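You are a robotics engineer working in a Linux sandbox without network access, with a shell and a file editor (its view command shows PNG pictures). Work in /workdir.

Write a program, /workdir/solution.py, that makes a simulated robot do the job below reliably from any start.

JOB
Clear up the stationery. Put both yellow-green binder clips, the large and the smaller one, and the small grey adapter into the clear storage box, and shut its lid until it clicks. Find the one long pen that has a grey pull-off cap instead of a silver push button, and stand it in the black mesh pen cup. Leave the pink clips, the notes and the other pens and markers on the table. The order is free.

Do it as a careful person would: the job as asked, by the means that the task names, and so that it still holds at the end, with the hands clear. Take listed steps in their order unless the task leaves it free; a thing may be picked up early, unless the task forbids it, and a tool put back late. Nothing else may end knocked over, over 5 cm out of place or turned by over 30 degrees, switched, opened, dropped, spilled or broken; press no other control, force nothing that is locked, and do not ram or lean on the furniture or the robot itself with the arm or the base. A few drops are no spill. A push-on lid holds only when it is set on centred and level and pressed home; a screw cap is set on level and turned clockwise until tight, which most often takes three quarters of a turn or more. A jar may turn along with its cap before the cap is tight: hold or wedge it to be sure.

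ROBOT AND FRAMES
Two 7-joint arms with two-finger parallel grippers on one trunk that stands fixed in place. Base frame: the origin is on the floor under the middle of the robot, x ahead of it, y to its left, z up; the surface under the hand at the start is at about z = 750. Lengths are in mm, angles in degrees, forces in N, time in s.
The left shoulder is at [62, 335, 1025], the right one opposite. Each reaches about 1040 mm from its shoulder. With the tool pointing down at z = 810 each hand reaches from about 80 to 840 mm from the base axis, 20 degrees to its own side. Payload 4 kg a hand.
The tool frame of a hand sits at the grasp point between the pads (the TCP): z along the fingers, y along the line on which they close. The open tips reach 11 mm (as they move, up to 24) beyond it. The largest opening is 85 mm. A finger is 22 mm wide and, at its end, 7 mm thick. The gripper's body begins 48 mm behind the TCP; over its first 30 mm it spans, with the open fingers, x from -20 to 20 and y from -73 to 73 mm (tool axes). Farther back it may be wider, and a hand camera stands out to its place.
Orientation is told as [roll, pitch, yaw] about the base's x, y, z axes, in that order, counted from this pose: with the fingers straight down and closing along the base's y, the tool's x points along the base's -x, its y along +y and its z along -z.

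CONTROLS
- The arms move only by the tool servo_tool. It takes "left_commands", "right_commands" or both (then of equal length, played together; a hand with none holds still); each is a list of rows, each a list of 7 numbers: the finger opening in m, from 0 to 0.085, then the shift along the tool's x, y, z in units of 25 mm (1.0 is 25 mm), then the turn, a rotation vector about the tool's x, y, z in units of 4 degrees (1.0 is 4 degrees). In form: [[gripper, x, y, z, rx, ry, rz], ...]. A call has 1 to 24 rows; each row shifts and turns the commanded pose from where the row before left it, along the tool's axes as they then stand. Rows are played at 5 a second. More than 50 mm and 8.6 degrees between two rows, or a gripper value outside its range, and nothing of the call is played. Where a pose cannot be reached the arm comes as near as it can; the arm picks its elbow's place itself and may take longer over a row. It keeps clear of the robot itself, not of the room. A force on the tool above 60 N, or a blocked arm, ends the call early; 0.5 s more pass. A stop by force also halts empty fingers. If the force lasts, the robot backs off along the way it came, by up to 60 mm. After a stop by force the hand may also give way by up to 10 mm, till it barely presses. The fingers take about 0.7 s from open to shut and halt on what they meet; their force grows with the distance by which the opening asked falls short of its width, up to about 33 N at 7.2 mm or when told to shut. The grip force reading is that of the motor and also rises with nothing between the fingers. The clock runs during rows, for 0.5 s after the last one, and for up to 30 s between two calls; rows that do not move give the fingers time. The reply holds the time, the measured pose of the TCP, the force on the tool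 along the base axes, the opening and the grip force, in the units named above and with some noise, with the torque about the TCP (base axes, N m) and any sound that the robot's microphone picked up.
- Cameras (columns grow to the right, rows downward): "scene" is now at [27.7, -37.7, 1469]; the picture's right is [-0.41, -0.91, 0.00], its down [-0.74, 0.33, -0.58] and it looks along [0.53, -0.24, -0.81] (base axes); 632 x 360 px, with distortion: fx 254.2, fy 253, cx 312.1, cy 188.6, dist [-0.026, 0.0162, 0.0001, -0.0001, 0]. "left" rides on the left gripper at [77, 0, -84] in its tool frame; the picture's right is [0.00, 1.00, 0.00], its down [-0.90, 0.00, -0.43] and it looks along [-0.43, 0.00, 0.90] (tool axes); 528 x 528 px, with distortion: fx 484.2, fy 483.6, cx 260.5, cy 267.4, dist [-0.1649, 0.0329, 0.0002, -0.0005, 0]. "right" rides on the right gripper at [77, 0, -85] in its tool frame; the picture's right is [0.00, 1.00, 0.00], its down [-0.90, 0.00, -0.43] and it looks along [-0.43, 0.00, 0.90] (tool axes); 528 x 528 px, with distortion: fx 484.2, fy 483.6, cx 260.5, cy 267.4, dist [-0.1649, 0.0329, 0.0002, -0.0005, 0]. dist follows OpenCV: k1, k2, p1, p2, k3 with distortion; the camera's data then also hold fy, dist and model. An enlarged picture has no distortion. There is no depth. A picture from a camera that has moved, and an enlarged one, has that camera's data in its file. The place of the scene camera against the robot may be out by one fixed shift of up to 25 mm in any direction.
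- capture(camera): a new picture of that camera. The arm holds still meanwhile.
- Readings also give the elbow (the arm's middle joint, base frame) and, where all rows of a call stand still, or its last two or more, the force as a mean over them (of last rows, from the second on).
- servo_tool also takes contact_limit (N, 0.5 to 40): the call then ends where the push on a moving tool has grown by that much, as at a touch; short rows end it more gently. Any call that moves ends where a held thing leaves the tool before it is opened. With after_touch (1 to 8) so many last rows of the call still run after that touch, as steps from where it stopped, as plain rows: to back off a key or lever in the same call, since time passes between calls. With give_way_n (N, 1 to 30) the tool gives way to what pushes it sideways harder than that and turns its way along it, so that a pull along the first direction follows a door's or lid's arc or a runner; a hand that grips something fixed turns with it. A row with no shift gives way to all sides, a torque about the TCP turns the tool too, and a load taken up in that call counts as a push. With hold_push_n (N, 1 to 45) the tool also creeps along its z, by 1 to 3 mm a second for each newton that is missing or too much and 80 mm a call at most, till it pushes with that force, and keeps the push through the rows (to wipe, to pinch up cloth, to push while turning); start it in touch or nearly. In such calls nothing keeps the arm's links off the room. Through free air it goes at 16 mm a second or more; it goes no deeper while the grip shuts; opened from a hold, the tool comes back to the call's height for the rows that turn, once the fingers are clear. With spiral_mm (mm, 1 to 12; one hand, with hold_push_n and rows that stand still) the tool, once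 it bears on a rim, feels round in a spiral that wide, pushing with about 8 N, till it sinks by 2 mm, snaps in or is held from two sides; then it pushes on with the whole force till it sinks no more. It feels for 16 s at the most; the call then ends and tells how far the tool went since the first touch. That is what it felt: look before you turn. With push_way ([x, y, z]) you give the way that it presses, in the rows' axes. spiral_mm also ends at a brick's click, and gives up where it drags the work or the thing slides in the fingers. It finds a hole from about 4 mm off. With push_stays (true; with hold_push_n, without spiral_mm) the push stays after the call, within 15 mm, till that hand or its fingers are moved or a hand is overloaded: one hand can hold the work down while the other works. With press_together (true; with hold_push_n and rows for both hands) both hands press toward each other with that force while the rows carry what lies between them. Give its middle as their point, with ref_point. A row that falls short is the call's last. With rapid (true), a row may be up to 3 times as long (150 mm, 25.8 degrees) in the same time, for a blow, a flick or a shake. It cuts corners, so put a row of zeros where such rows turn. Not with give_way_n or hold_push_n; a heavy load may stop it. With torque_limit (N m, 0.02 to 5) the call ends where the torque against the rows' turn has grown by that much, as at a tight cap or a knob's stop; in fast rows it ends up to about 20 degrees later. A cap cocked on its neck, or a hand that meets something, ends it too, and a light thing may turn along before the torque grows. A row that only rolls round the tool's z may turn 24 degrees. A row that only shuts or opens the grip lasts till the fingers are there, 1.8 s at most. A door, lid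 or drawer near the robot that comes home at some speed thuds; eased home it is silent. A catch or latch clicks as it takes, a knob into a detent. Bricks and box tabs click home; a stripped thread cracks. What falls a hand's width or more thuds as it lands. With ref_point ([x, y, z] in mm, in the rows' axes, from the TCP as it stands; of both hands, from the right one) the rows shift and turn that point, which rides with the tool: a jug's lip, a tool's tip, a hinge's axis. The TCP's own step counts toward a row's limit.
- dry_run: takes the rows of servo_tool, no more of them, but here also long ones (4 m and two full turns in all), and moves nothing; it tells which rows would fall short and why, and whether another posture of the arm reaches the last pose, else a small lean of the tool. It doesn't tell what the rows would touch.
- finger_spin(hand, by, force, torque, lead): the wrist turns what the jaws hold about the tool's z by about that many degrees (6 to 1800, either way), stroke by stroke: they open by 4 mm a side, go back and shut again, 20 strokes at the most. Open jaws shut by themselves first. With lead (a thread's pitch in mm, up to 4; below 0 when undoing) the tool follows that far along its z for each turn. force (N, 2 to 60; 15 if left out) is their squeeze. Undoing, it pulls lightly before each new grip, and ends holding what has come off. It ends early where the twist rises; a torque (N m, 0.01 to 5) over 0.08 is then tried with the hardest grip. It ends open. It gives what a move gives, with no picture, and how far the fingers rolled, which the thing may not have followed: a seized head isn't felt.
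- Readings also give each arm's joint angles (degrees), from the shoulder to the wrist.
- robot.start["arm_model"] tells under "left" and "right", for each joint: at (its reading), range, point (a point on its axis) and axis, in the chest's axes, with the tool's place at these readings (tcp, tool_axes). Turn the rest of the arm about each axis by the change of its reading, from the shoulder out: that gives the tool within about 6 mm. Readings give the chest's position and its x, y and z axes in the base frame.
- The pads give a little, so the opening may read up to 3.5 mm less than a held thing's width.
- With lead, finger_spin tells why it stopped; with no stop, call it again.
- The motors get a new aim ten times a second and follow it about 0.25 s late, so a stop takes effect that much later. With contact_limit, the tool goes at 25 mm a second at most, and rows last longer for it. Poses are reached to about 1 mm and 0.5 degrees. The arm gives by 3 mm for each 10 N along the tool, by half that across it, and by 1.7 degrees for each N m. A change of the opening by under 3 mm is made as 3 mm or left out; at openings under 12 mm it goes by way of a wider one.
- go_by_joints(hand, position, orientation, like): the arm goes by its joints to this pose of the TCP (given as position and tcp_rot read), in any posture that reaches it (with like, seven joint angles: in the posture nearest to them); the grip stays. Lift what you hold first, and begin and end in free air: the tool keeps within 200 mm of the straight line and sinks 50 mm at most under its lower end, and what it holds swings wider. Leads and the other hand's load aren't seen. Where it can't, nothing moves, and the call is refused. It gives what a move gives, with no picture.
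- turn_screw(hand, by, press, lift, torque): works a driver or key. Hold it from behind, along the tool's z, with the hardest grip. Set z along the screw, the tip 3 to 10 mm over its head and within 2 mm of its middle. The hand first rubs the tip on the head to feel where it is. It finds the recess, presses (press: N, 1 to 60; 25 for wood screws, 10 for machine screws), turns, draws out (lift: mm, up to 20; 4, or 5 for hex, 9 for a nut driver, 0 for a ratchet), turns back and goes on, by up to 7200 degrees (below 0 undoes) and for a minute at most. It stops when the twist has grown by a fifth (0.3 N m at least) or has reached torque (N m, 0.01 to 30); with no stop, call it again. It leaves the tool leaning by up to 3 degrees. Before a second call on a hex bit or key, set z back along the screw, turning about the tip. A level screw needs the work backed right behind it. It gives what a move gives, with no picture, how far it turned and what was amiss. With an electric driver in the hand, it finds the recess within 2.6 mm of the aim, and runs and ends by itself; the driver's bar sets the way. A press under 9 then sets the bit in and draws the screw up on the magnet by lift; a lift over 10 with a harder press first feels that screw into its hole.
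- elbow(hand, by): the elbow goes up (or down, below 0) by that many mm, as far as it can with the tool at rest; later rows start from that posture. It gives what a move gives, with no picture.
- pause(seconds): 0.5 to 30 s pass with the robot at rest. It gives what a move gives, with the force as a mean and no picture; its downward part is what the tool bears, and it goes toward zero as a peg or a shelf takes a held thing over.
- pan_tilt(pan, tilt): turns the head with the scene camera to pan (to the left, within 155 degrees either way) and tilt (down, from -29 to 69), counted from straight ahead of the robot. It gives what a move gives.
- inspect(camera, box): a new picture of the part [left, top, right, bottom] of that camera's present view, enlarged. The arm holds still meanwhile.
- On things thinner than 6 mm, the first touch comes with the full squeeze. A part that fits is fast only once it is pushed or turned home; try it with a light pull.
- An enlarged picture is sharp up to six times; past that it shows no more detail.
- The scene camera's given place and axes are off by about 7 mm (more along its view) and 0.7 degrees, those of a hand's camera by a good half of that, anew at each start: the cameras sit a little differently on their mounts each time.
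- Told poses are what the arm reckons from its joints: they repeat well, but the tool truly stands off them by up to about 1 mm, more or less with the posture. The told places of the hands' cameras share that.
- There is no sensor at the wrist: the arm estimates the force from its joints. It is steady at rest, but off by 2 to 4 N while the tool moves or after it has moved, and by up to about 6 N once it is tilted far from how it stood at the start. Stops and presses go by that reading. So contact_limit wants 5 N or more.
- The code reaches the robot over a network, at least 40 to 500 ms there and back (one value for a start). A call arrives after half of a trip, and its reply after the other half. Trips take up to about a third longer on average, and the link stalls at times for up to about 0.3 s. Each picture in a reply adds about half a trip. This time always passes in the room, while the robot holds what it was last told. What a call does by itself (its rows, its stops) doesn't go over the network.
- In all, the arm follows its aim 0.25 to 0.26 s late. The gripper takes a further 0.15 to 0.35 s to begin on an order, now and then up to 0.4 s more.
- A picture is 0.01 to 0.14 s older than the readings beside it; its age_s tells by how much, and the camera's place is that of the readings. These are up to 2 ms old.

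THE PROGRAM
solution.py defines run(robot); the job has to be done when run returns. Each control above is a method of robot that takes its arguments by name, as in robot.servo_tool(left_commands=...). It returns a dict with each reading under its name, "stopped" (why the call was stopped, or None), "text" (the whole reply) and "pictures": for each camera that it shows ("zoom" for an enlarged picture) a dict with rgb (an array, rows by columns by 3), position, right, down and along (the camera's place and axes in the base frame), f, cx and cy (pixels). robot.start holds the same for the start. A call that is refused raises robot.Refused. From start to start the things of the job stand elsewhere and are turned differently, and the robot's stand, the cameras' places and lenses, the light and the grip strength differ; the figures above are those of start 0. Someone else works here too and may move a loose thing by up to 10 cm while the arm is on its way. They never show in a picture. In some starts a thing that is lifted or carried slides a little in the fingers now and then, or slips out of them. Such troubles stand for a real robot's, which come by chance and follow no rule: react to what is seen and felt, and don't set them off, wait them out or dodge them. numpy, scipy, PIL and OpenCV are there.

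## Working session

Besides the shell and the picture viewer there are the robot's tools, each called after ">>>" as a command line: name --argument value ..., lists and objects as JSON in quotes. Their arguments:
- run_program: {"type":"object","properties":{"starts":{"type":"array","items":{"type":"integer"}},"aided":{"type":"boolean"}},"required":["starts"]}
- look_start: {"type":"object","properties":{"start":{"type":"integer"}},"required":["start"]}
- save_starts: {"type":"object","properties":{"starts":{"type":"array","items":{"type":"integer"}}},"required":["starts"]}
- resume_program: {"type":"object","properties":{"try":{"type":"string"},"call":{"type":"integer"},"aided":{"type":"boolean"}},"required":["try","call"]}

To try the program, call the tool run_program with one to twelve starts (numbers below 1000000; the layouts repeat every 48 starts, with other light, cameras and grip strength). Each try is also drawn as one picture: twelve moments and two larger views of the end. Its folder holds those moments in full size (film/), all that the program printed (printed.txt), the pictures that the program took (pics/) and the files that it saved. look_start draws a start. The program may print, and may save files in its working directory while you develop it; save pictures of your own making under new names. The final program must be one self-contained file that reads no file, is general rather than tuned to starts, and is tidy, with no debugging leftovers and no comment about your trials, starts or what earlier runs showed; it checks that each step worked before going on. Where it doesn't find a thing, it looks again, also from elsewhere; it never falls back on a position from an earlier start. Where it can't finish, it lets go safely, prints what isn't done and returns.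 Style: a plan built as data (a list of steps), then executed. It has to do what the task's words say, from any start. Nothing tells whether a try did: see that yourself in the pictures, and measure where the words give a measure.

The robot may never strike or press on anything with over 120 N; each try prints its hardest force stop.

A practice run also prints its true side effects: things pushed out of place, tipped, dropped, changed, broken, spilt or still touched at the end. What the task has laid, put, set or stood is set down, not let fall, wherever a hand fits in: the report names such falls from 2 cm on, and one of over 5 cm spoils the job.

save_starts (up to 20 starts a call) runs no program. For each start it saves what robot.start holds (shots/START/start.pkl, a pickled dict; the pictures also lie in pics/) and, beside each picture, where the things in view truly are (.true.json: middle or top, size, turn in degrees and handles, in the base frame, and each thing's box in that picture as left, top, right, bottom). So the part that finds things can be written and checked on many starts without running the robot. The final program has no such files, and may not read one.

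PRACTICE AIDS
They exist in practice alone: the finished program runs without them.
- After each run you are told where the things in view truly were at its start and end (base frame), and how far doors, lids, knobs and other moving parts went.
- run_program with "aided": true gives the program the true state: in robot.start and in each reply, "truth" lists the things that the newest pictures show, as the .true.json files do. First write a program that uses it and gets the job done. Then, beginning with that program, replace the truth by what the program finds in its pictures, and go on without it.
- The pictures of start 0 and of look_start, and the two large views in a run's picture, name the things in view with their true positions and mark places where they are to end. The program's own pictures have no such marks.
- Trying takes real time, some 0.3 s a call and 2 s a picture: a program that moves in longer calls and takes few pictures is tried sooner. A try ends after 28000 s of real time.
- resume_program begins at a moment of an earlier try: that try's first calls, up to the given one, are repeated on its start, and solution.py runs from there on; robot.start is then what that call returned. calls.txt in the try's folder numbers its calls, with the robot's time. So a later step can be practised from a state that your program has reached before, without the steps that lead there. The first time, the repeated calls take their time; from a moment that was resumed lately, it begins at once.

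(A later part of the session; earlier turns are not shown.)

```bash
cd /workdir && cat src/e_plan.py
```

```text
# --------------------------------------------------------------------------- planning the moves

@dataclass
class Way:
    """An arm's key poses from free air to a goal, the opening to go with, and the cost of going so."""
    arm: Arm
    poses: list
    opening: float
    cost: float
    index: int = 0
    width: float = 0.0
    onward: list = None


@dataclass
class Load:
    """What a hand holds: the thing as it lay, its frame in the tool's axes, and the width of the grip."""
    thing: Thing
    frame: Pose
    width: float

    @classmethod
    def gripped(cls, thing, way):
        tool = way.poses[-1]
        return cls(thing, Pose(tool.local(thing.frame.point), tool.axes.T @ thing.frame.axes), way.width)

    @property
    def balls(self):
        return np.column_stack([self.frame.place(self.thing.shape.balls[:, :3]), self.thing.shape.balls[:, 3]])


def lowest(poses, balls):
    return (poses.place(balls[:, :3])[..., 2] - balls[:, 3]).min(-1)


def cheapest(ways):
    return min(filter(None, ways), key=lambda way: way.cost, default=None)


@dataclass
class Planner:
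    """Picks, among many ways of making a move, the one that is easiest to reach and keeps clear of the room."""
    box: Box = None
    cup: Cup = None
    stowed: np.ndarray = field(default_factory=lambda: np.zeros((0, 3)))

    def distance(self, points):
        return np.min([np.full(points.shape[:-1], 500.0)] + [thing.distance(points) for thing in (self.box, self.cup) if thing], 0)

    def ceiling(self):
        """The height above which the hands meet nothing."""
        return max([TABLE + 110] + ([self.box.solids()[1][:, 2].max()] if self.box else [])) + 25

    def gap(self, poses, opening, load=None):
        """How far the hand and its load keep from box and cup, or zero if the hand is too low over the table."""
        hand = hand_balls(opening)
        balls = np.vstack([hand, load.balls]) if load else hand
        centres = poses.place(balls[:, :3])
        headroom = np.clip(0.3 * (tip_reach(opening) - hand[:, 2]) - 7, -2, 25)
        high_enough = (centres[:, :len(hand), 2] - hand[:, 3] - headroom).min(-1) > TABLE
        return (self.distance(centres) - balls[:, 3]).min(-1) * high_enough

    def choose(self, arm, keys, cost, opening, load=None, roomy=14.0):
        """The best of a batch of ways, each of which leads through the poses `keys` to the last one."""
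        slack = np.min([arm.posture(key.point, key.axes)[1] for key in keys], 0)
        cost = cost + 40 * shortfall(slack, 25) + arm.reluctance(keys[0])
        left = np.flatnonzero((slack > 0) & np.isfinite(cost))
        gap = np.full(len(cost), -1.0)
        for part in np.array_split(left, 1 + len(left) // 1000):
            gap[part] = self.gap(keys[-1][part], opening, load)
        left = left[gap[left] > 2]
        left = left[np.argsort(cost[left] + 60 * shortfall(gap[left], roomy))[:250]]
        if not len(left):
            return None
        stops = [keys[0].raised_to(self.ceiling() + 30), *keys]
        for a, b in zip(stops, stops[1:]):
            run = a.point[left] - b.point[left]
            for t in np.linspace(0, 1, 2 + int(length(run).max() / 15))[1:]:
                gap[left] = np.minimum(gap[left], self.gap(b[left].moved(t * run), opening, load))
        cost = np.where(gap[left] > 2, cost[left] + 60 * shortfall(gap[left], roomy), np.inf)
        best = left[cost.argmin()]
        return Way(arm, [key[best] for key in keys], opening, cost.min(), best) if np.isfinite(cost.min()) else None

    def look(self, arm, target, distance, slant=0.0, avoid=()):
        """A pose from which the hand camera has a clear view of the target, other than from the places `avoid`."""
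        facing, tilt, heading = grid(np.arange(-150, 151, 15), (0, 12, 25, 38, 50, 62), (-90, -45, 0, 45, 90, 180))
        azimuth = arm.azimuth(target)
        axes = aim(azimuth + facing, tilt, azimuth + heading)
        sight = axes @ about(0, 14.0 * bool(arm.load and arm.load.thing.shape is PEN)) @ CAMERA_SIGHT
        poses = Pose(target - distance * sight - axes @ CAMERA_PLACE, axes)
        poses = poses.moved(np.maximum(self.ceiling() - lowest(poses, arm.balls()), 0)[:, None] / sight[:, 2:] * sight)
        eyes = poses.place(CAMERA_PLACE)
        slack = arm.posture(poses.point, poses.axes)[1]
        cost = (np.abs(np.degrees(np.arccos(-sight[:, 2])) - slant) + 0.15 * np.abs(facing) + 0.2 * tilt
                + 0.1 * (length(eyes - target) - distance) + 40 * shortfall(slack, 25) + arm.reluctance(poses))
        if target[2] < TABLE + 30:
            rays = target + np.linspace(0.1, 0.7, 25)[:, None, None] * (eyes - target)
            cost += 50 * np.minimum(shortfall(self.distance(rays).min(0), 30), 1)
        for eye in avoid:
            cost += 80 * shortfall(length(eyes - eye), 0.7 * distance)
        cost[(slack < 0) | (sight[:, 2] > -0.4)] = np.inf
        return Way(arm, [poses[cost.argmin()]], arm.opening, cost.min()) if np.isfinite(cost.min()) else None

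    def grasp(self, arm, thing, room=None, pitch_wanted=0.0):
        """A way to put the pads on both sides of the thing, their tips just clear of the table."""
        flip, pitch, roll = grid((0, 180), np.arange(-45, 66, 7.5), (-12, -6, 0, 6, 12))
        ways = []
        for (place, closing, width, extra), play in product(thing.shape.grips, (8.0, 4.5)):
            axes = aim(thing.yaw + closing - 90 + flip) @ about(1, pitch) @ about(0, roll)
            x, side, back = grid(np.linspace(-11, 11, 12), (-1, 1), np.arange(0.5, 16))
            faces = Pose(np.zeros((len(axes), 3)), axes).place(np.stack([x, side * width / 2, tip_reach(width) - back], -1))
            z = TABLE + 1.3 - np.min([(axes @ pad_corners(w).T)[:, 2].min(-1) for w in (width, width + 2 * play)], 0)
            touching = faces[..., 2] + z[:, None] < TABLE + thing.shape.height
            area = 2.0 * np.minimum(touching[:, side < 0].sum(1), touching[:, side > 0].sum(1))
            middle = (faces * touching[..., None]).sum(1) / np.maximum(touching.sum(1), 1)[:, None]
            poses = Pose((thing.frame.place([place, 0, 0]) - middle) * [1, 1, 0] + z[:, None] * UP, axes)
            cost = extra + 3 * (8 - play) + 0.6 * np.abs(pitch - pitch_wanted) + 1.5 * np.abs(roll) + 0.05 * arm.turn_to(axes)
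            shallow = np.maximum(faces[:, side < 0, 2].min(1), faces[:, side > 0, 2].min(1)) + z > TABLE + thing.shape.waist
            cost += np.where((area < 20) | shallow, np.inf, 60 * shortfall(area, 70))
            if pitch_wanted:
                cost += np.where(axes[:, :, 0] @ unit(thing.yaw) * place > 0, np.inf, 0)
            if room:
                tips = poses.place(pad_corners(width + 2 * play + 6))
                cost += 40 * shortfall(room[0].read(room[1], tips), 3).mean(-1)
            way = self.choose(arm, [poses.backed(110), poses.backed(55), poses], cost, width + 2 * play)
            ways += [replace(way, width=width)] if way else []
        return cheapest(ways)

    def setting(self, load, spots, axes, floor):
        """Poses that bring the load over these spots and just above the floor, and how far it then falls."""
        origin = Pose(np.zeros((len(axes), 3)), axes)
        tips = origin.place(pad_corners(load.width))[..., 2].min(-1)
        z = floor + 2.5 - np.minimum(lowest(origin, load.balls), tips)
        middle = origin.place(load.frame.place([0, 0, load.thing.shape.height / 2]))
        fall = z + middle[:, 2] - floor - load.thing.shape.height / 2
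        return Pose((spots - middle) * [1, 1, 0] + z[:, None] * UP, axes), fall

    def into_box(self, arm, load):
        """A way to set the load on the box's floor, beside what lies there; at full stretch, from a little above it."""
        ways = []
        for us, vs, tilts, headings, lifts in (
                ((-38, -19, 0, 19, 38), (-56, -28, 0, 28, 56), (0, 9, 18, 26), (-40, 0, 40), (0,)),
                ((-50, -40, -28, 28, 40, 50), (-75, -50, -25, 0, 25, 50, 75), (20, 25, 30, 36), (-24, 0, 24), (0, 11, 24))):
            u, v, facing, tilt, heading, lift = grid(us, vs, np.arange(0, 360, 15), tilts, headings, lifts)
            axes = aim(self.box.yaw + facing, tilt, arm.azimuth(self.box.frame.point) + heading)
            poses, fall = self.setting(load, self.box.frame.place(np.stack([u, v, 0 * u], -1)), axes, TABLE + Box.FLOOR)
            poses, fall = poses.moved(lift[:, None] * UP), fall + lift
            cost = 0.5 * tilt + 2 * fall + np.select([fall > 42, fall > 18], [np.inf, 100]) + 0.03 * arm.turn_to(axes)
            cost[(tilt == 0) & (heading != 0)] = np.inf
            low = poses.place(np.vstack([load.balls[:, :3], pad_corners(load.width + 10)]))
            for point in self.box.frame.place(self.stowed):
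                cost += 12 * shortfall(length(low - point).min(1), 24)
            ways.append(self.choose(arm, [poses.backed(150), poses.backed(25), poses], cost, load.width + 10, load))
            if ways[-1] and ways[-1].cost < 50:
                break
        return cheapest(ways)

    def onto_table(self, arm, load, spots, costs):
        """A way to lay the load down on one of these spots, as level as it lay before."""
        index, spin = grid(range(len(spots)), np.arange(0, 360, 20))
        index = index.astype(int)
        poses, _ = self.setting(load, spots[index], about(2, spin) @ load.frame.axes.T, TABLE)
        cost = costs[index] + 0.05 * arm.turn_to(poses.axes)
        return self.choose(arm, [poses.backed(110), poses.backed(25), poses], cost, load.width + 10, load, 40.0)

    def into_cup(self, arm, load):
        """A way to lower the pen upright into the middle of the cup."""
        ends = load.frame.place([(-70, 0, 6), (70, 0, 6)])
        foot, head = ends[np.argsort(-length(ends))]
        down = (foot - head) / length(foot - head)
        upright = turn([0, -np.degrees(np.arctan2(down[0], down[2])), 0])
        spin, tilt, heading = grid(np.arange(0, 360, 10), (0, 5, 10), np.arange(0, 360, 45))
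        axes = aim(spin, tilt, heading) @ upright
        poses = Pose(self.cup.frame.place([0, 0, Cup.FLOOR + 2]) - axes @ foot, axes)
        cost = 2 * tilt + 0.1 * np.abs(wrap(bearing(axes[..., 2]) - arm.azimuth(poses.point)))
        cost += 40 * shortfall(self.gap(poses.backed(40), 40.0), 10)
        return self.choose(arm, [poses.moved((Cup.HEIGHT + 25) * UP), poses.moved(20 * UP), poses], cost, load.width, load)

    def drag(self, arm, thing):
        """A way to lay the shut fingers' tips on the thing and, onward, to draw it into the open."""
        tilt, heading, facing = grid(np.arange(0, 76, 7.5), np.arange(0, 360, 15), (-60, 0, 60))
        axes = aim(heading + facing, tilt, heading)
        corners = Pose(np.zeros((len(axes), 3)), axes).place(pad_corners(0.0))
        low = corners[..., 2] < corners[..., 2].min(-1, keepdims=True) + 3
        tip = (corners * low[..., None]).sum(1) / low.sum(1)[:, None]
        poses = Pose(thing.frame.place([0, 0, thing.shape.height]) - tip, axes)
        cost = 0.5 * tilt + 0.1 * np.abs(facing)
        way = self.choose(arm, [poses.backed(130).moved(8 * UP), poses.moved(8 * UP), poses], cost, 0.0)
        if way is None:
            return None
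        shifts = 60 * unit(np.arange(0, 360, 15))
        ends = Pose(way.poses[-1].point + shifts, np.tile(way.poses[-1].axes, (len(shifts), 1, 1)))
        free = np.min([self.gap(ends.moved(-t * shifts), 0.0) for t in (0, 0.3, 0.6)], 0)
        goals = thing.frame.point + shifts
        above = self.distance(goals[:, None] + np.array([20, 50, 80])[:, None] * UP).min(1)
        merit = np.minimum(above, 90) - 0.2 * length(goals[:, :2] - OPEN_MIDDLE)
        merit[(free < 2) | (arm.posture(ends.point, ends.axes)[1] < 0)] = -np.inf
        return replace(way, onward=[ends[merit.argmax()]]) if np.isfinite(merit.max()) else None

    def box_slide(self, arm, goal):
        """A way to get the fingers round an end wall of the open box and, onward, to slide the box to the goal."""
        side, u, flip, pitch = grid((-1, 1), (-25, -10, 5, 20), (0, 180), np.arange(-67.5, 68, 7.5))
        axes = aim(self.box.yaw + flip) @ about(1, pitch)
        tips = self.box.frame.place(np.stack([u, side * (Box.HALF_V - 3), 0 * u + Box.HEIGHT - 14], -1))
        poses = Pose(tips - tip_reach(5.0) * axes[..., 2], axes)
        ends = Pose(goal.frame.place(self.box.frame.local(poses.point)), about(2, goal.yaw - self.box.yaw) @ axes)
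        slack = arm.posture(ends.point, ends.axes)[1]
        cost = 0.4 * np.abs(pitch) + 0.2 * np.abs(u) + 0.05 * arm.turn_to(axes) + np.where(slack > 0, 40 * shortfall(slack, 25), np.inf)
        way = self.choose(arm, [poses.backed(110), poses.backed(45), poses], cost, 36.0)
        return replace(way, onward=[ends[way.index]]) if way else None

    def behind_lid(self, arm, box, spots, axes):
        """Poses in which the shut fingers just touch the lid from outside, their tips over these spots, with costs."""
        balls, outward = hand_balls(0.0), box.lid_frame.axes[:, 2]
        finger = balls[:, 2] > tip_reach(0.0) - 50
        poses = Pose(box.lid_frame.place(spots) - (tip_reach(0.0) - 4) * axes[..., 2], axes)
        left = np.flatnonzero(arm.posture(poses.point, axes)[1] > -25)
        centres, standoff = poses[left].place(balls[:, :3]), np.zeros(len(left))
        for _ in range(6):
            overlap = balls[finger, 3] - box.from_lid(centres[:, finger] + standoff[:, None, None] * outward)
            standoff += 1.3 * np.maximum(overlap.max(-1), 0)
        centres += standoff[:, None, None] * outward
        poses.point[left] += standoff[:, None] * outward
        fixed = np.minimum(box.from_walls(centres), centres[..., 2] - TABLE - 15)
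        fixed = np.minimum(fixed, self.cup.distance(centres)) if self.cup else fixed
        swept = box.from_lid(centres[:, ~finger], closing=True) - balls[~finger, 3]
        gap = np.min([(fixed - balls[:, 3]).min(-1), swept.min(-1) + 5, arm.posture(poses.point[left], axes[left])[1] + 3], 0)
        cost = np.full(len(axes), np.inf)
        cost[left] = np.where(gap > 4, 100 * shortfall(gap, 22) + standoff, np.inf)
        return poses, cost

    def lid_swing(self, arm, until):
        """A way for the shut fingers to get behind the lid and, onward, to swing it to the angle `until`."""
        spots = [*product((50, 75, 98, 120), (-92, 92)), *product((45, 62, 80), (-100, 100)), (125, -45), (125, 0), (125, 45)]
        choices = (range(len(spots)), (-90, -45, 0, 45, 90), (38, 50, 62, 72, 82), np.arange(0, 360, 10))
        spot, spin, tilt, heading = grid(*choices)
        spots = np.array([(r, v, Box.LID_TOP + 2) for r, v in spots])[spot.astype(int)]
        axes = aim(heading + spin, tilt, heading)
        angles = np.linspace(until, self.box.lid, 2 + int((self.box.lid - until) / 13))
        total = 0.25 * (125 - spots[:, 0]) + 20 * (np.abs(spots[:, 1]) > 95) + 0.05 * np.abs(spin) + 0.1 * tilt
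        stages, turning = [], 1.5
        for angle in angles:
            near = ndimage.minimum_filter(total.reshape([len(c) for c in choices]), (1, 1, 3, 3), mode=["nearest"] * 3 + ["wrap"])
            total = np.minimum(total, near.ravel() + turning)
            left, poses = np.isfinite(total), Pose(np.zeros((len(axes), 3)), axes)
            reached, cost = self.behind_lid(arm, replace(self.box, lid=angle), spots[left], axes[left])
            poses.point[left] = reached.point
            total[left] += cost / len(angles)
            stages.insert(0, (poses, total))
        start = stages[0][0].moved(9 * self.box.lid_frame.axes[:, 2])
        way = self.choose(arm, [start.backed(110), start], total, 0.0, roomy=7.0)
        if way is None:
            return None
        arc, now = [], way.index
        for poses, total in stages:
            change = np.hypot(tilt - tilt[now], wrap(heading - heading[now]))
            allowed = (spot == spot[now]) & (spin == spin[now]) & (change < (16 if arc else 1))
            now = np.where(allowed, total + turning * (change > 0), np.inf).argmin()
            arc.append(poses[now])
        log('lid swing',spots[now],'spin',spin[now],np.round([unaim(p.axes)[1:] for p in arc[::3]]).tolist(),'cost',way.cost) #DBG
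        return replace(way, onward=arc)

    def lid_press(self, arm):
        """A way to bring the shut fingers' tips down on the lid, near its catch."""
        r, v, tilt, heading = grid((118, 130), (-60, -30, 0, 30, 60), np.arange(0, 61, 7.5), np.arange(-60, 61, 20))
        heading += arm.azimuth(self.box.frame.point)
        axes = aim(heading, tilt, heading)
        corners = Pose(np.zeros((len(axes), 3)), axes).place(pad_corners(0.0))
        low = corners[..., 2] < corners[..., 2].min(-1, keepdims=True) + 0.5
        tip = (corners * low[..., None]).sum(1) / low.sum(1)[:, None]
        poses = Pose(replace(self.box, lid=Box.SHUT).lid_frame.place(np.stack([r, v, 0 * r + Box.LID_TOP], -1)) - tip, axes)
        cost = tilt + 0.3 * np.abs(v) + 0.5 * (130 - r) + 0.05 * arm.turn_to(axes)
        cost += np.where(arm.posture(poses.point - 20 * UP, axes)[1] > 0, 0, np.inf)
        return self.choose(arm, [poses.moved(75 * UP), poses.moved(18 * UP)], cost, 0.0)
```

```bash
cd /workdir && sed -n 1,300p src/f_job.py
```

```text
# --------------------------------------------------------------------------- moving and looking

FEELING = {"step": 20.0, "contact_limit": 12.0}


class Hands:
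    """The robot at its table: moves that keep clear of what is known to stand there, and pictures."""

    def __init__(self, robot):
        self.robot, self.room = robot, Planner()
        self.arms = [Arm(robot, side) for side in ("left", "right")]
        self.scene_camera, self.scene_shift = None, None
        self.dropped_at = None
        for arm in self.arms:
            self.view_of(arm, robot.start["pictures"][arm.side])

    def holder(self):
        return next((arm for arm in self.arms if arm.load), None)

    def move(self, arm, poses, **options):
        """Follows the poses; returns why the move ended early, unless that was the loss of what the hand held."""
        stop, arm.parked = arm.follow(poses, **options), False
        if arm.load and arm.read("width") < 2.0:
            arm.load, self.dropped_at = None, arm.pose.point[:2]
            raise Trouble("the thing slipped out of the fingers")
        return stop

    def move_freely(self, arm, poses, **options):
        stop = self.move(arm, poses, **options)
        if stop:
            raise Trouble(f"the {arm.side} arm stopped on its way ({stop})")

    def back_out(self, arm):
        way, arm.way_out = [pose for pose in arm.way_out if pose.point[2] > arm.pose.point[2] + 1], []
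        for n, pose in enumerate(way):
            arm.way_out = way[n:]
            self.move_freely(arm, [pose], step=35.0 if n else 15.0)
        arm.way_out = []

    def travel(self, arm, goal):
        """Takes the hand out of where it is, over everything, and down to the goal."""
        def over(pose, extra=0.0):
            return arm.eased(pose.moved(max(0.0, self.room.ceiling() + extra - lowest(pose, arm.balls())) * UP))

        self.back_out(arm)
        way = [over(pose) for pose in [arm.pose, *arm.sweep(over(arm.pose), over(goal))]]
        if not arm.can_follow(way + [goal]):
            log('cannot follow',arm.side,[p.point for p in way]) #DBG
            self.move_freely(arm, [over(arm.pose, 70.0)])
            if not arm.swing(over(goal, 70.0)):
                raise Trouble(f"the {arm.side} arm found no way there")
            way = way[-1:]
        if way[-1].point[2] < goal.point[2] + 15:
            self.move_freely(arm, way + [goal])
        else:
            self.move_freely(arm, way)
            self.move_freely(arm, [goal], **FEELING)

    def park(self, arm):
        if not arm.parked:
            self.travel(arm, Pose(np.array([430.0, 540.0 * arm.outward, 1100.0]), aim(-50.0 * arm.outward)))
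            arm.straighten()
            arm.parked = True

    def go(self, arm, goal):
        self.park(self.arms[arm is self.arms[0]])
        try:
            self.travel(arm, goal)
        except Trouble:
            arm.missed.append(goal)
            raise

    def approach(self, way):
        """Goes along the way as far as its last pose but one."""
        arm = way.arm
        log('approach',arm.side,way.poses[-1].point,np.array(unaim(way.poses[-1].axes)),'cost',way.cost,'open',way.opening,'t',arm.reply['clock']) #DBG
        self.back_out(arm)
        arm.opening = 0.0 if arm.load else way.opening
        self.go(arm, way.poses[0])
        arm.way_out = way.poses[-2::-1]
        self.move_freely(arm, way.poses[1:-1], **FEELING)

    def lower(self, way, tolerance):
        """Goes the last piece of the way by feel; a touch is fine within the tolerance of the goal."""
        way.arm.pose = way.arm.measured()
        stop = self.move(way.arm, way.poses[-1:], step=5.0, contact_limit=9.0)
        short = way.arm.measured().point[2] - way.poses[-1].point[2]
        log('lowered',stop,way.arm.measured().point-way.poses[-1].point,way.arm.read('force'),'w',way.arm.read('width')) #DBG
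        if stop and short > tolerance:
            raise Trouble(f"the hand met something {short:.0f} mm above its goal")

    def release(self, way):
        way.arm.load = None
        way.arm.grip(way.opening)
        self.back_out(way.arm)

    def view_of(self, arm, picture):
        """The hand's picture as a view; the open fingers in it tell where the camera really sits."""
        pose = arm.measured()
        if arm.read("width") > FULL_OPENING - 1.5 and arm.camera_trust < 0.85:
            shift, trust = camera_shift(View(picture), pose)
            if trust > arm.camera_trust and length(shift) < 16:
                arm.camera_shift, arm.camera_trust = shift, trust
            log('camera',arm.side,shift,trust) #DBG
        view = View(picture, pose.axes @ arm.camera_shift)
        view.hide(pose, arm.balls())
        return view

    def picture(self, arm):
        reply = self.robot.capture(camera=arm.side)
        log_truth(reply, arm) #DBG
        return self.view_of(arm, reply["pictures"][arm.side])

    def look(self, target, distance, arms=None, **wishes):
        """A picture of the target from a hand's camera."""
        ways = [self.room.look(arm, target, distance, **wishes) for arm in arms or [self.holder()] * bool(self.holder()) or self.arms]
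        way = cheapest(replace(way, cost=way.cost + 25 * way.arm.parked) for way in ways if way)
        if way is None:
            raise Trouble("no hand camera reaches a view of that place")
        self.back_out(way.arm)
        way.arm.opening = 0.0 if way.arm.load else FULL_OPENING
        self.go(way.arm, way.poses[0])
        return self.picture(way.arm)

    def survey(self):
        """Enlarged pictures of the whole table from the head, with the arms out of the way."""
        for arm in self.arms:
            self.park(arm)
        if self.scene_camera is None:
            self.robot.pan_tilt(pan=0.0, tilt=52.0)
            self.scene_camera = View(self.robot.capture(camera="scene")["pictures"]["scene"])
        near, far = (190, 560), (520, 1150)
        parts = [(near, (-560, -130)), (near, (-190, 240)), (near, (180, 610)), (far, (-560, 60)), (far, (-20, 610))]
        return [self.zoom(np.array(list(product(x, y, (TABLE, TABLE + 50))))) for x, y in parts]

    def zoom(self, points):
        pixels = np.clip(self.scene_camera.project(points), 0, np.array(self.scene_camera.hidden.shape[::-1]) - 1)
        reply = self.robot.inspect(camera="scene", box=[int(v) for v in (*pixels.min(0), *pixels.max(0))])
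        log_truth(reply) #DBG
        return self.scene_view(reply["pictures"]["zoom"])

    def scene_view(self, picture):
        return View(picture, unsure=True) if self.scene_shift is None else View(picture, self.scene_shift)


# --------------------------------------------------------------------------- the job

@dataclass(frozen=True)
class Kind:
    """A kind of loose thing: how it is found, how many there are, where it goes, and how the fingers lean to take it."""
    name: str
    find: object
    count: int
    destination: object
    pitch: float = 0.0


CLIPS = Kind("yellow-green clip", find_clips, 2, Planner.into_box)
ADAPTERS = Kind("adapter", find_adapters, 1, Planner.into_box)
PENS = Kind("capped pen", find_pens, 1, Planner.into_cup, 37.5)
HAND_OVER_COST, EASY_SWING_COST = 120.0, 45.0


class Job(Hands):
    def __init__(self, robot):
        super().__init__(robot)
        self.scene, self.table, self.box_home = [], None, None
        self.expected, self.emptied = {}, []

    def search_places(self):
        """Places that together cover the table, those that box, lid and cup may hide coming first."""
        hiding = [solid.mean(0)[:2] for thing in (self.room.box, self.room.cup) if thing for solid in thing.solids()]
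        rows = [[(x, y) for y in range(-380, 450, 200)] for x in (340, 570, 800)]
        return [xy + 70 * unit(bearing(xy))[:2] for xy in hiding] + [np.array(xy, float) for xy in rows[0] + rows[1][::-1] + rows[2]]

    def look_at_box(self, afresh=False):
        """Measures the box with a hand camera, and its lid's angle if that is in doubt."""
        box, eyes = self.room.box, []
        in_doubt = box.lid not in Box.AT_REST
        for distance, slant in ((460, 15), (520, 35), (580, 15)):
            middle = box.frame.place([0.4 * box.lid, 0, 60])
            view = self.look(middle, distance, slant=slant, avoid=eyes)
            eyes.append(view.position)
            seen = find_box([view], around(middle, 330), None if afresh else box)
            if seen:
                self.room.box = replace(seen, lid=lid_angle(view, seen)) if in_doubt else seen
                log('box',self.room.box) #DBG
                return
        raise Trouble("the box is not where it stood")

    def look_at_cup(self):
        cup, eyes = self.room.cup, []
        for distance, slant in ((330, 25), (380, 35), (420, 10)):
            view = self.look(cup.frame.place([0, 0, 50]), distance, slant=slant, avoid=eyes)
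            eyes.append(view.position)
            seen = find_cup([view], around(cup.xy, 190), cup)
            if seen:
                self.room.cup = seen
                return
        raise Trouble("the pen cup is not where it stood")

    def find_containers(self):
        """Finds box and cup from the head, or else from the hands; the box then shows how the head's camera is off."""
        self.scene = self.survey()
        rough, self.room.cup = find_box(self.scene, WORK_AREA), find_cup(self.scene, WORK_AREA)
        self.room.box = rough
        for xy in self.search_places():
            if self.room.box and self.room.cup:
                break
            view = self.look(at_height(xy, TABLE + 50), 480)
            self.room.box = self.room.box or find_box([view], around(xy, 350))
            self.room.cup = self.room.cup or find_cup([view], around(xy, 250))
        if self.room.box is None:
            raise Trouble("the box is nowhere to be seen")
        self.look_at_box(afresh=rough is None)
        if rough:
            shift = self.room.box.frame.point - rough.frame.point
            self.scene_shift = shift * (length(shift) < 75)
            self.scene = [self.scene_view(view.data) for view in self.scene]
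            self.room.cup = find_cup(self.scene, WORK_AREA) or self.room.cup
            log('scene shift',shift,self.room.cup) #DBG

    def on_table(self, kind, views, area, cell, least):
        things = [thing for thing in kind.find(views, area, cell) if not self.room.box.holds(thing.xy) and thing.xy[0] < 960]
        log('see',kind.name,[(t.xy,round(t.yaw),t.shape.height,round(t.score,2)) for t in things]) #DBG
        return sorted((thing for thing in things if thing.score > least), key=lambda thing: -thing.score)

    def likely_places(self, kind):
        """Where to look for a thing, the likeliest places first."""
        if kind in self.expected:
            yield self.expected.pop(kind)
        if self.dropped_at is not None:
            xy, self.dropped_at, self.scene = self.dropped_at, None, []
            yield xy
        for thing in self.on_table(kind, self.scene, WORK_AREA, 1.0, 0.25) if self.scene else []:
            if not any(length(thing.xy - xy) < 30 for xy in self.emptied):
                yield thing.xy
        self.scene, self.emptied = self.survey(), []
        yield from (thing.xy for thing in self.on_table(kind, self.scene, WORK_AREA, 1.0, 0.08)[:3])
        yield from self.search_places()

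    def look_for(self, kind, xy):
        """A close look round this place, and another one if the thing shows only at the picture's side."""
        for _ in range(2):
            arms = [arm for arm in self.arms if kind.pitch == 0 or arm.outward > 0]
            view = self.look(at_height(xy, TABLE + 5), 260, arms)
            things = self.on_table(kind, [view], around(xy, 190), 0.6, 0.25)
            if not things:
                return None
            thing = max(things, key=lambda thing: thing.score - length(thing.xy - xy) / 300)
            self.table = free_room([view], around(thing.xy, 130), 1.0)
            if length(thing.xy - xy) < 60:
                break
            xy = thing.xy
        return thing

    def locate(self, kind):
        for xy in self.likely_places(kind):
            thing = self.look_for(kind, xy)
            if thing:
                self.expected[kind] = thing.xy
                return thing
        raise Trouble(f"no {kind.name} is to be seen on the table")

    def plan_grasp(self, kind, thing, arms):
        """The best way to take the thing, with an eye on getting it to its place."""
        ways = []
        for way in filter(None, (self.room.grasp(arm, thing, self.table, kind.pitch) for arm in arms)):
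            onward = kind.destination(self.room, way.arm, Load.gripped(thing, way))
            ways.append(replace(way, cost=way.cost + min(onward.cost if onward else np.inf, HAND_OVER_COST) + 6 * way.arm.parked))
        return cheapest(ways)

    def draw_out(self, kind, thing):
        """Slides a thing that the fingers cannot get round into the open, under their tips."""
        way = cheapest(self.room.drag(arm, thing) for arm in self.arms)
        if way is None:
            raise Trouble(f"no hand gets at the {kind.name}")
        arm, shift = way.arm, way.onward[0].point - way.poses[-1].point
        self.approach(way)
        self.move(arm, [way.poses[-1].moved(-5 * UP)], step=1.2, contact_limit=6.0)
        log('drag',arm.measured().point-way.poses[-1].point,arm.read('force'),shift) #DBG
        arm.way_out = [pose.moved(shift) for pose in arm.way_out]
        self.expected[kind] = thing.xy + shift[:2]
        self.move_freely(arm, [arm.pose.moved(shift)], step=6.0)

    def take(self, kind):
        """Finds a thing of this kind, makes sure of it from just above, and lifts it."""
        thing, drawn, unconfirmed = self.locate(kind), 0, None
        for _ in range(6):
            way = self.plan_grasp(kind, thing, self.arms)
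            if drawn < 2 and (way is None or way.cost > HAND_OVER_COST + 100):
                self.draw_out(kind, thing)
                thing, drawn = self.locate(kind), drawn + 1
                continue
            if way is None:
                break
            self.approach(way)
            near = self.on_table(kind, [self.picture(way.arm)], around(thing.xy, 120), 0.6, 0.0)
            seen = min(near, key=lambda other: length(other.xy - thing.xy), default=None)
```

```bash
cd /workdir && sed -n 300,560p src/f_job.py
```

```text
            seen = min(near, key=lambda other: length(other.xy - thing.xy), default=None)
            spin = (seen.yaw - thing.yaw + 90) % 180 - 90 if seen else 0.0
            if seen and length(seen.xy - thing.xy) < 9 and abs(spin) < 14:
                place = thing.frame.local(way.poses[-1].point) * [1, 0, 0]
                way.poses[1:] = [pose.moved(replace(seen, yaw=thing.yaw + spin).frame.place(place) - thing.frame.place(place))
                                 for pose in way.poses[1:]]
                log('corrected',seen.xy-thing.xy,spin) #DBG
                return self.grasp(kind, replace(thing, xy=seen.xy), way)
            if unconfirmed is not None and length(unconfirmed - thing.xy) < 5:
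                return self.grasp(kind, thing, way)
            unconfirmed, thing = thing.xy, self.locate(kind)
        raise Trouble(f"the hand does not get round the {kind.name}")

    def grasp(self, kind, thing, way):
        arm = way.arm
        self.move_freely(arm, [way.poses[-1].backed(25)], step=10.0)
        self.lower(way, 3.0)
        width = arm.grip(0.0)
        log('grip',width,'of',way.width,arm.read('gripper_force'),arm.read('force')) #DBG
        if not 0.55 * way.width < width < way.width + 5:
            arm.grip(way.opening)
            raise Trouble(f"the fingers closed to {width:.0f} mm, not to the {way.width:.0f} mm of the {kind.name}")
        arm.load = Load.gripped(thing, replace(way, width=width + 1))
        self.expected.pop(kind, None)
        self.emptied.append(thing.xy)
        self.back_out(arm)

    def set_down(self, arm):
        """Lays what the hand holds on a bare part of the table that both arms reach; returns the place."""
        for xy in OPEN_MIDDLE + [(0, 0), (0, -200), (0, 200)]:
            plan, free = free_room([self.look(at_height(xy, TABLE), 330, [arm])], around(xy, 200), 2.0)
            spots, free = plan.points[::10, ::10].reshape(-1, 3), free[::10, ::10].ravel()
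            needed = length(arm.load.thing.shape.balls[:, :2]).max() + 8
            costs = np.where(free > needed, 0.1 * length(spots[:, :2] - OPEN_MIDDLE) + 60 * shortfall(free, needed + 40), np.inf)
            way = self.room.onto_table(arm, arm.load, spots, costs)
            if way:
                place = way.poses[-1].place(arm.load.frame.point)[:2]
                self.approach(way)
                self.lower(way, 20.0)
                self.release(way)
                return place
        raise Trouble("there is no bare place to lay the thing down")

    def plan_delivery(self, kind):
        """Takes the thing if no hand has it yet, hands it over by way of the table if need be, and plans its way in."""
        for handed_over in (False, True):
            if not self.holder():
                self.take(kind)
            arm = self.holder()
            ways = {each: kind.destination(self.room, each, arm.load) for each in self.arms}
            own, best = ways[arm], cheapest(ways.values())
            if own and (handed_over or own.cost < HAND_OVER_COST or own.cost < best.cost + 30):
                return own
            self.expected[kind] = self.set_down(arm)
        raise Trouble(f"no arm gets the {kind.name} to its place")

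    def put_into_box(self, kind):
        for _ in range(3):
            way, box = self.plan_delivery(kind), self.room.box
            self.go(way.arm, way.poses[0])
            seen = find_box([self.picture(way.arm)], around(box.xy, 260), box)
            if seen and seen.apart_from(box) < 11:
                break
            self.look_at_box()
            if self.room.box.apart_from(box) < 8:
                break
        self.approach(way)
        self.lower(way, 20.0)
        lying = self.room.box.frame.local(way.arm.pose.place(way.arm.load.balls[:, :3]))
        self.room.stowed = np.vstack([self.room.stowed, lying])
        self.release(way)

    def count_in_box(self, kind):
        box = self.room.box
        view = self.look(box.frame.place([0, 0, 35]), 300)
        things = kind.find([view], around(box.xy, 150), 0.6)
        log('in box',kind.name,[(t.xy,round(t.yaw),t.shape.height,round(t.score,2)) for t in things]) #DBG
        return sum(box.holds(thing.xy) and thing.score > 0.3 for thing in things)

    def count_on_table(self, kind):
        self.scene, self.emptied = self.survey(), []
        return len(self.on_table(kind, self.scene, WORK_AREA, 1.0, 0.5))

    def stow(self, kind, number):
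        """Sees to it that this number of things of the kind lie in the box."""
        if self.dropped_at is not None and self.room.box.holds(self.dropped_at) and self.count_in_box(kind) >= number:
            self.dropped_at = None
            return
        self.put_into_box(kind)
        if self.count_in_box(kind) < number and self.count_on_table(kind) > kind.count - number:
            raise Trouble(f"the {kind.name} lies on the table, not in the box")

    def slide_box(self, goal):
        """Slides the open box to the goal by one of its walls."""
        way = cheapest(self.room.box_slide(arm, goal) for arm in self.arms)
        if way is None:
            raise Trouble("no hand gets hold of the box")
        arm = way.arm
        self.approach(way)
        self.lower(way, 4.0)
        width = arm.grip(0.0)
        log('wall grip',width,arm.read('force')) #DBG
        if 1.0 < width < 12.0:
            self.move(arm, way.onward, step=6.0, step_angle=2.0, contact_limit=12.0)
            arm.way_out = [arm.pose.backed(45), arm.pose.backed(110)]
            self.room.box = goal
        self.release(way)
        self.look_at_box()
        if self.room.box.apart_from(goal) > 20:
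            raise Trouble("the box did not follow the hand")

    def plan_swing(self, box, until):
        return cheapest(replace(self.room, box=box).lid_swing(arm, until) for arm in self.arms)

    def swing(self, until):
        """Swings the lid toward shut with the shut fingers, as far as this angle."""
        way = self.plan_swing(self.room.box, until)
        if way is None:
            raise Trouble("no hand gets behind the lid")
        arm, outward = way.arm, replace(self.room.box, lid=until).lid_frame.axes[:, 2]
        self.approach(way)
        self.move_freely(arm, way.poses[-1:], step=5.0, contact_limit=10.0)
        self.room.box = replace(self.room.box, lid=Box.UPRIGHT)
        stop = self.move(arm, way.onward, step=5.0, step_angle=3.0, contact_limit=14.0)
        arm.way_out = [arm.pose.moved(12 * outward + 2 * UP), arm.pose.backed(70).moved(12 * outward + 15 * UP)]
        log('swung',stop,arm.read('force')) #DBG
        self.look_at_box()
        if self.room.box.lid > until + 30:
            raise Trouble(f"the lid still stands open by {self.room.box.lid:.0f} degrees")

    def turn_box_handy(self):
        """Turns the box a little where its lid lies too far off for a hand to get well behind it."""
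        self.look_at_box()
        box = self.box_home = self.room.box if self.box_home is None else replace(self.box_home, lid=self.room.box.lid)
        for spin in (0, 20, -20, 30, -30, 42, -42):
            turned = replace(box, yaw=box.yaw + spin)
            way = self.plan_swing(turned, Box.AJAR)
            if way and way.cost < EASY_SWING_COST - 8 * bool(spin):
                if turned.apart_from(self.room.box) > 20:
                    self.slide_box(turned)
                return
        raise Trouble("no hand gets behind the lid")

    def swing_lid(self):
        """Swings the lid onto its catch; a box that is out of its place goes back there while the lid stands upright."""
        for _ in range(5):
            if self.room.box.lid <= Box.AJAR:
                return
            if self.room.box.apart_from(self.box_home) < 30:
                self.swing(Box.AJAR)
            elif self.room.box.lid > Box.UPRIGHT + 30:
                self.swing(Box.UPRIGHT)
            else:
                self.slide_box(replace(self.box_home, lid=self.room.box.lid))
        raise Trouble("the lid does not come down")

    def press_lid(self):
        """Presses the lid near its catch, harder and harder, until it clicks home."""
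        self.swing_lid()
        way = cheapest(self.room.lid_press(arm) for arm in self.arms)
        if way is None:
            raise Trouble("no hand reaches the lid's catch")
        arm, way.arm.heard = way.arm, []
        self.approach(way)
        self.move(arm, [way.poses[-1].moved(-24 * UP)], step=4.0, contact_limit=10.0)
        touch = arm.pose
        for _ in range(24):
            push = length(arm.read("force"))
            height = arm.measured().place(pad_corners(0.0))[:, 2].min() - TABLE - Box.HINGE_HEIGHT - Box.LID_TOP
            home = -5 < height < 2.5 and (push > 18 or any("click" in sound for sound in arm.heard))
            log('press',arm.read('force'),height,home) #DBG
            if home or push > 48 or height < -7 or self.move(arm, [arm.pose.moved(-3.5 * UP)], give=90.0):
                break
        self.move(arm, [touch.moved(10 * UP)], step=10.0)
        self.back_out(arm)
        if not home:
            self.room.box = replace(self.room.box, lid=Box.UPRIGHT)
            self.look_at_box()
            raise Trouble(f"no click at {push:.0f} N, with the lid {height:.0f} mm above its seat")

    def stand_pen(self):
        """Stands the pen on the cup's floor, and makes sure that it is off the table."""
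        if self.room.cup is None:
            raise Trouble("the pen cup is nowhere to be seen")
        self.plan_delivery(PENS)
        self.look_at_cup()
        way = self.plan_delivery(PENS)
        self.approach(way)
        self.picture(way.arm) #DBG
        self.lower(way, 20.0)
        self.release(replace(way, opening=36.0))
        if self.count_on_table(PENS):
            raise Trouble("the pen lies on the table, not in the cup")

    def let_go(self):
        """Lays down whatever a hand still holds."""
        if self.holder():
            self.set_down(self.holder())

    def withdraw(self):
        self.let_go()
        for arm in self.arms:
            self.park(arm)


# --------------------------------------------------------------------------- the plan

@dataclass(frozen=True)
class Step:
    name: str
    action: object
    arguments: tuple = ()
    needs: tuple = ()
    tries: int = 6


FIND = Step("find the box and the pen cup", Job.find_containers, tries=2)
STOW = [Step("put one yellow-green clip into the box", Job.stow, (CLIPS, 1), (FIND,)),
        Step("put the other yellow-green clip into the box", Job.stow, (CLIPS, 2), (FIND,)),
        Step("put the adapter into the box", Job.stow, (ADAPTERS, 1), (FIND,))]
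TURN = Step("bring the lid within reach", Job.turn_box_handy, (), tuple(STOW), 3)
SWING = Step("swing the lid over", Job.swing_lid, (), (TURN,), 4)
PLAN = [FIND, *STOW, TURN, SWING,
        Step("press the lid shut", Job.press_lid, (), (SWING,), 3),
        Step("stand the capped pen in the cup", Job.stand_pen, (), (FIND,)),
        Step("take the hands clear", Job.withdraw, tries=3)]


def attempt(action, name, tries):
    """Repeats an action until it ends without trouble; returns whether it did."""
    for _ in range(tries):
        try:
            action()
            return True
        except Trouble as trouble:
            print(f"{name}: {trouble}")
            log('TROUBLE',name,trouble) #DBG
    return False


def run(robot):
    job, done = Job(robot), []
    for step in PLAN:
        log('== STEP',step.name,max(a.reply['clock'] for a in job.arms)) #DBG
        if all(need in done for need in step.needs) and attempt(lambda: step.action(job, *step.arguments), step.name, step.tries):
            done.append(step)
        else:
            attempt(job.let_go, "let go", 2)
    missing = [step.name for step in PLAN if step not in done]
    print("Not done: " + "; ".join(missing) if missing else "Done.")

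LAST={} #DBG
def log_truth(reply,arm=None): #DBG
    T=reply.get('truth',[]) #DBG
    for t in T: #DBG
        n=t['name'] #DBG
        if n=='medium binder clip' and not any(u['name']=='medium green clip jaw' and length(np.array(u['centre'])-t['centre'])<10 for u in T): continue #DBG
        if n in('large binder clip','medium binder clip','adapter','capped pen','pen cup','storage box','storage box lid'): #DBG
            v=np.array([*t['centre'],t.get('yaw',t.get('now',0)),t.get('tilt',0)],float) #DBG
            if n not in LAST or np.abs(v-LAST[n]).max()>2.5: #DBG
                log('   TRUTH',reply.get('clock',''),n,v,*(('in tool',arm.measured().local(v[:3]),'model',arm.load.frame.place([0,0,5])) if arm and arm.load and v[2]>765 and n not in('pen cup','storage box','storage box lid') else ())); LAST[n]=v #DBG
```

```bash
cd /workdir && ls runs | tail -40 | tr '\n' ' '; echo; ls runs/014* | head -30; cat dev/lg.sh; grep -h "lid angle" runs/01[1-4]*/log.txt runs/01[1-4]*/*/log.txt 2>/dev/null | sort | uniq -c | sort -k4,4n | awk '{printf "%s:%s(%s) ", $4,$6,$1}'
```

```text
007_start16 007_start22 007_start3 007_start9 008_start0 009_start0 010_start22 010_start9 011_start1 011_start16 011_start22 011_start25 012_start16 012_start2 012_start3 012_start4 012_start5 012_start6 012_start7 012_start8 013_start55 013_start58 013_start59 013_start60 013_start61 013_start62 013_start63 013_start65 013_start66 013_start67 014_start55 014_start68 014_start69 014_start70 014_start71 014_start72 014_start74 014_start75 014_start76 014_start77 
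runs/014_start55:
calls.txt
film
film.png
log.txt
pics
printed.txt
solution.py

runs/014_start68:
calls.txt
film
film.png
log.txt
pics
printed.txt
solution.py

runs/014_start69:
calls.txt
film
film.png
log.txt
pics
printed.txt
solution.py

runs/014_start70:
calls.txt
film
#!/bin/bash
# lg.sh run [from-pattern] [to-pattern]
sed -e 's/np.float64//g; s/array//g; s/  */ /g' /workdir/runs/$1/log.txt | sed -n "/${2:-.}/,/${3:-NEVER}/p" | cut -c1-${W:-210}
13:0.00(1) 14:0.00(1) 25:0.30(1) 26:0.47(1) 27:0.55(1) 29:0.33(1) 30:0.51(1) 31:0.35(1) 31:0.39(1) 35:0.05(1) 36:0.08(1) 36:0.69(1) 37:0.35(1) 44:0.65(1) 50:0.51(1) 51:0.47(1) 54:0.47(1) 56:0.39(1) 56:0.51(1) 56:0.61(1) 84:0.65(1) 84:0.66(1) 84:0.68(1) 85:0.91(1) 91:0.77(1) 92:0.63(1) 93:0.92(1) 93:0.96(1) 95:0.47(1) 113:0.44(1) 114:0.30(1) 120:0.40(1) 131:0.22(1) 134:0.40(1) 140:0.37(1) 156:0.43(1) 157:0.34(1) 158:0.12(1) 166:0.34(1) 188:0.28(1) 
```

```bash
cd /workdir && cat dev/t14.py dev/pics.py dev/sumry.sh; grep -h "see capped pen" $(find runs -name log.txt | grep -E "/01[1-4]") | grep -o "11, np.float64([0-9.]*)\|11, [0-9.]*" | awk -F'[ (]' '{print $NF}' | tr -d ')' | sort -n | uniq -c | tr '\n' ' '
```

```text
import core,glob,re,sys,time
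from core import *
from pics import load
msgs=[]; core.log=lambda *a:msgs.append(a)
for d in sorted(glob.glob('../runs/'+sys.argv[1]+'_*')):
    L=open(d+'/log.txt').read()
    t=np.array(re.search(r'TRUTH \S* storage box \[([^\]]*)\]',L)[1].split(),float)
    V=[View(load(f),unsure=True) for f in sorted(glob.glob(d+'/pics/*_zoom.png'))[:5]]
    t0=time.time(); b=find_box(V,WORK_AREA); m=msgs[-1]
    o='%s scene %s err %s %.0f rise %.0f next %.2f %.0fs'%(d[8:],m[1],(m[2]-t[:2]).round(),wrap(m[3]-t[3]),m[5],m[7],time.time()-t0)
    z=int(sorted(glob.glob(d+'/pics/*_zoom.png'))[4][-12:-9])
    f=[f for f in sorted(glob.glob(d+'/pics/*t.png')) if int(f.split('/')[-1][:3])>z][10 if '013_start55' in d else 0]
    b=find_box([View(load(f))],around(t[:2]+73*unit(t[3])[:2],330)); m=msgs[-1]
    print(o,'| hand',m[1],(m[2]-t[:2]).round(),'%.0f rise %.0f next %.2f'%(wrap(m[3]-t[3]),m[5],m[7]),flush=True)
import json,cv2,numpy as np
def load(path):
    d=json.load(open(path[:-4]+'.json')); d['rgb']=cv2.imread(path)[:,:,::-1].copy()
    for k in('position','right','down','along'): d[k]=np.array(d[k],float)
    return d
def project(d,P):
    Q=P-d['position']; z=Q@d['along']; x=Q@d['right']/z; y=Q@d['down']/z
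    if 'dist' in d:
        k1,k2,p1,p2,k3=d['dist']; r=x*x+y*y; g=1+r*(k1+r*(k2+r*k3))
        x,y=x*g+2*p1*x*y+p2*(r+2*x*x),y*g+p1*(r+2*y*y)+2*p2*x*y
    return np.stack([d['f']*x+d['cx'],d.get('fy',d['f'])*y+d['cy']],-1)
def plane(d,o,a,b,ra,rb,s,grid=20):
    A,B=np.meshgrid(np.arange(ra[0],ra[1],1/s),np.arange(rb[0],rb[1],1/s))
    uv=project(d,np.array(o)+A[...,None]*np.array(a)+B[...,None]*np.array(b)).astype(np.float32)
    im=cv2.remap(d['rgb'],uv[...,0],uv[...,1],cv2.INTER_CUBIC)[:,:,::-1].copy()
    if grid:
        ov=im.copy()
        for x in range(-400,400,grid):
            if ra[0]<=x<ra[1]: cv2.line(ov,(int((x-ra[0])*s),0),(int((x-ra[0])*s),9999),(0,255,255),1); cv2.putText(im,str(x),(int((x-ra[0])*s)+2,12),0,.35,(0,255,0))
            if rb[0]<=x<rb[1]: cv2.line(ov,(0,int((x-rb[0])*s)),(9999,int((x-rb[0])*s)),(0,255,255),1); cv2.putText(im,str(x),(2,int((x-rb[0])*s)-2),0,.35,(0,255,0))
        im=cv2.addWeighted(im,.75,ov,.25,0)
    return im

def mosaic(pics,z=752,x=(180,1150),y=(-600,650),s=1.0):
    X,Y=np.meshgrid(np.arange(x[1],x[0],-1/s),np.arange(y[1],y[0],-1/s),indexing='ij')
    P=np.stack([X,Y,np.full_like(X,z)],-1); out=np.zeros(X.shape+(3,),np.uint8); best=np.zeros(X.shape)
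    for d in pics:
        uv=project(d,P).astype(np.float32); h,w=d['rgb'].shape[:2]
        m=np.minimum(np.minimum(uv[...,0],w-1-uv[...,0]),np.minimum(uv[...,1],h-1-uv[...,1]))
        im=cv2.remap(d['rgb'],uv[...,0],uv[...,1],cv2.INTER_LINEAR); k=m>best; out[k]=im[k]; best[k]=m[k]
    return out
#!/bin/bash
# sumry.sh PREFIX : troubles and truth changes
for d in /workdir/runs/$1_*; do echo "#### $(basename $d)"; sed -e 's/np.float64//g; s/array//g; s/  */ /g' $d/log.txt | grep -E "TROUBLE|cannot follow|straighten|REFUSED|^STOP|^drag|HEARD" | grep -v "HEARD click\|changed by as much" | cut -c1-${W:-170} | head -${N:-14}; done
      3 0.02       6 0.03       1 0.04       1 0.07       2 0.1       1 0.12       1 0.13       1 0.17       1 0.18       1 0.37       2 0.5       1 0.53       1 0.54       2 0.62       2 0.67       3 0.69       2 0.71       1 0.72       2 0.75       3 0.8       1 0.88       4 0.9       1 0.92       1 0.93       9 0.94      11 0.95       4 0.96      28 0.97      14 0.98      14 0.99      12 1.0 
```

```bash
cd /workdir && for d in runs/01[1-4]_*; do grep -B3 -A1 "lid angle" $d/log.txt | sed -e 's/np.float64//g; s/array//g; s/  */ /g' | grep -E "lid angle|TRUTH.*lid" | cut -c1-110 | tr '\n' '|' | sed "s#^#$(basename $d) #"; echo; done | grep -v '^$' | cut -c1-420; echo; for d in runs/01[1-4]_*; do grep "see capped pen" $d/log.txt | sed -e 's/np.float64//g; s/array//g; s/  */ /g' | grep -E "\), \(\(" | sed "s#^#$(basename $d) #" | cut -c1-200; done
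```

```text
011_start1  TRUTH storage box lid [637. -95. 859. 2.8 0. ]|lid angle 44 share 0.65|
011_start22  TRUTH storage box lid [ 903. -159. 917. 88.7 0. ]|lid angle 85 share 0.91| TRUTH storage box lid [ 907. -185. 917. 89.6 0. ]|lid angle 91 share 0.77| TRUTH storage box lid [ 822. -192. 859. 2.8 0. ]|lid angle 36 share 0.08|
011_start25  TRUTH storage box lid [ 884. -102. 859. 2.8 0. ]|lid angle 37 share 0.35| TRUTH storage box lid [ 885. -101. 855. -0. 0.]|lid angle 56 share 0.51|
012_start16  TRUTH storage box lid [ 595. -181. 859. 2.8 0. ]|lid angle 120 share 0.40|
012_start2  TRUTH storage box lid [845. -56. 859. 2.8 0. ]|lid angle 31 share 0.39|
012_start3  TRUTH storage box lid [ 693. -135. 859. 2.8 0. ]|lid angle 188 share 0.28|
012_start4  TRUTH storage box lid [ 776. -178. 859. 2.8 0. ]|lid angle 56 share 0.61|
012_start5  TRUTH storage box lid [ 835. -178. 859. 2.8 0. ]|lid angle 36 share 0.69|
012_start6  TRUTH storage box lid [ 822. -128. 859. 2.8 0. ]|lid angle 31 share 0.35|
012_start7  TRUTH storage box lid [ 778. -156. 859. 2.8 0. ]|lid angle 134 share 0.40|
012_start8  TRUTH storage box lid [ 809. -259. 859. 2.8 0. ]|lid angle 29 share 0.33|
013_start55 lid angle 84 share 0.66|lid angle 84 share 0.65|lid angle 113 share 0.44|lid angle 84 share 0.68|
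013_start58  TRUTH storage box lid [ 798. -166. 859. 2.8 0. ]|lid angle 26 share 0.47|
013_start59  TRUTH storage box lid [ 753. -228. 859. 2.8 0. ]|lid angle 30 share 0.51|
013_start60  TRUTH storage box lid [661. -67. 859. 2.8 0. ]|lid angle 54 share 0.47|
013_start61  TRUTH storage box lid [762. -51. 859. 2.8 0. ]|lid angle 166 share 0.34|
013_start62  TRUTH storage box lid [ 740. -117. 859. 2.8 0. ]|lid angle 157 share 0.34|
013_start63  TRUTH storage box lid [ 651. -133. 859. 2.8 0. ]|lid angle 131 share 0.22|
013_start65  TRUTH storage box lid [ 596. -197. 859. 2.8 0. ]|lid angle 158 share 0.12|
013_start66  TRUTH storage box lid [ 798. -181. 859. 2.8 0. ]|lid angle 51 share 0.47|
013_start67  TRUTH storage box lid [ 692. -283. 859. 2.8 0. ]|lid angle 27 share 0.55|
014_start55  TRUTH storage box lid [ 777. -155. 859. 2.8 0. ]|lid angle 95 share 0.47|
014_start68  TRUTH storage box lid [ 794. -142. 859. 2.8 0. ]|lid angle 156 share 0.43|
014_start69  TRUTH storage box lid [ 725. -178. 859. 2.8 0. ]|lid angle 14 share 0.00|
014_start70  TRUTH storage box lid [ 908. -156. 916. 91.2 0. ]|lid angle 92 share 0.63|lid angle 93 share 0.96| TRUTH storage box lid [ 918. -182. 916. 91.6 0. ]|lid angle 93 share 0.92| TRUTH storage box lid [ 830. -189. 859. 2.8 0. ]|lid angle 35 share 0.05|
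014_start71  TRUTH storage box lid [649. -83. 859. 2.8 0. ]|lid angle 56 share 0.39|
014_start72  TRUTH storage box lid [ 682. -296. 859. 2.8 0. ]|lid angle 114 share 0.30|
014_start74  TRUTH storage box lid [ 642. -230. 859. 2.8 0. ]|lid angle 50 share 0.51|
014_start75  TRUTH storage box lid [ 714. -232. 859. 2.8 0. ]|lid angle 13 share 0.00|
014_start76  TRUTH storage box lid [636. -61. 859. 2.8 0. ]|lid angle 140 share 0.37|
014_start77  TRUTH storage box lid [ 592. -247. 859. 2.8 0. ]|lid angle 25 share 0.30|

012_start7 see capped pen [(([ 520.3, -282.9]), 90, 11, 0.97), (([ 519.7, -281.7]), 90, 11, 0.5)]
012_start8 see capped pen [(([ 469.3, -280.4]), 90, 11, 0.97), (([ 469. , -280.1]), 90, 11, 0.54)]
013_start59 see capped pen [(([ 527.5, -232.5]), 90, 11, 0.94), (([ 527.5, -290.5]), 270, 11, 0.03)]
013_start59 see capped pen [(([ 521.4, -232.8]), 90, 11, 0.99), (([ 520.5, -232.2]), 90, 11, 0.5)]
013_start66 see capped pen [(([ 422.7, -230.8]), 90, 11, 1.0), (([ 422.57, -228.67]), 89, 11, 0.53)]
```

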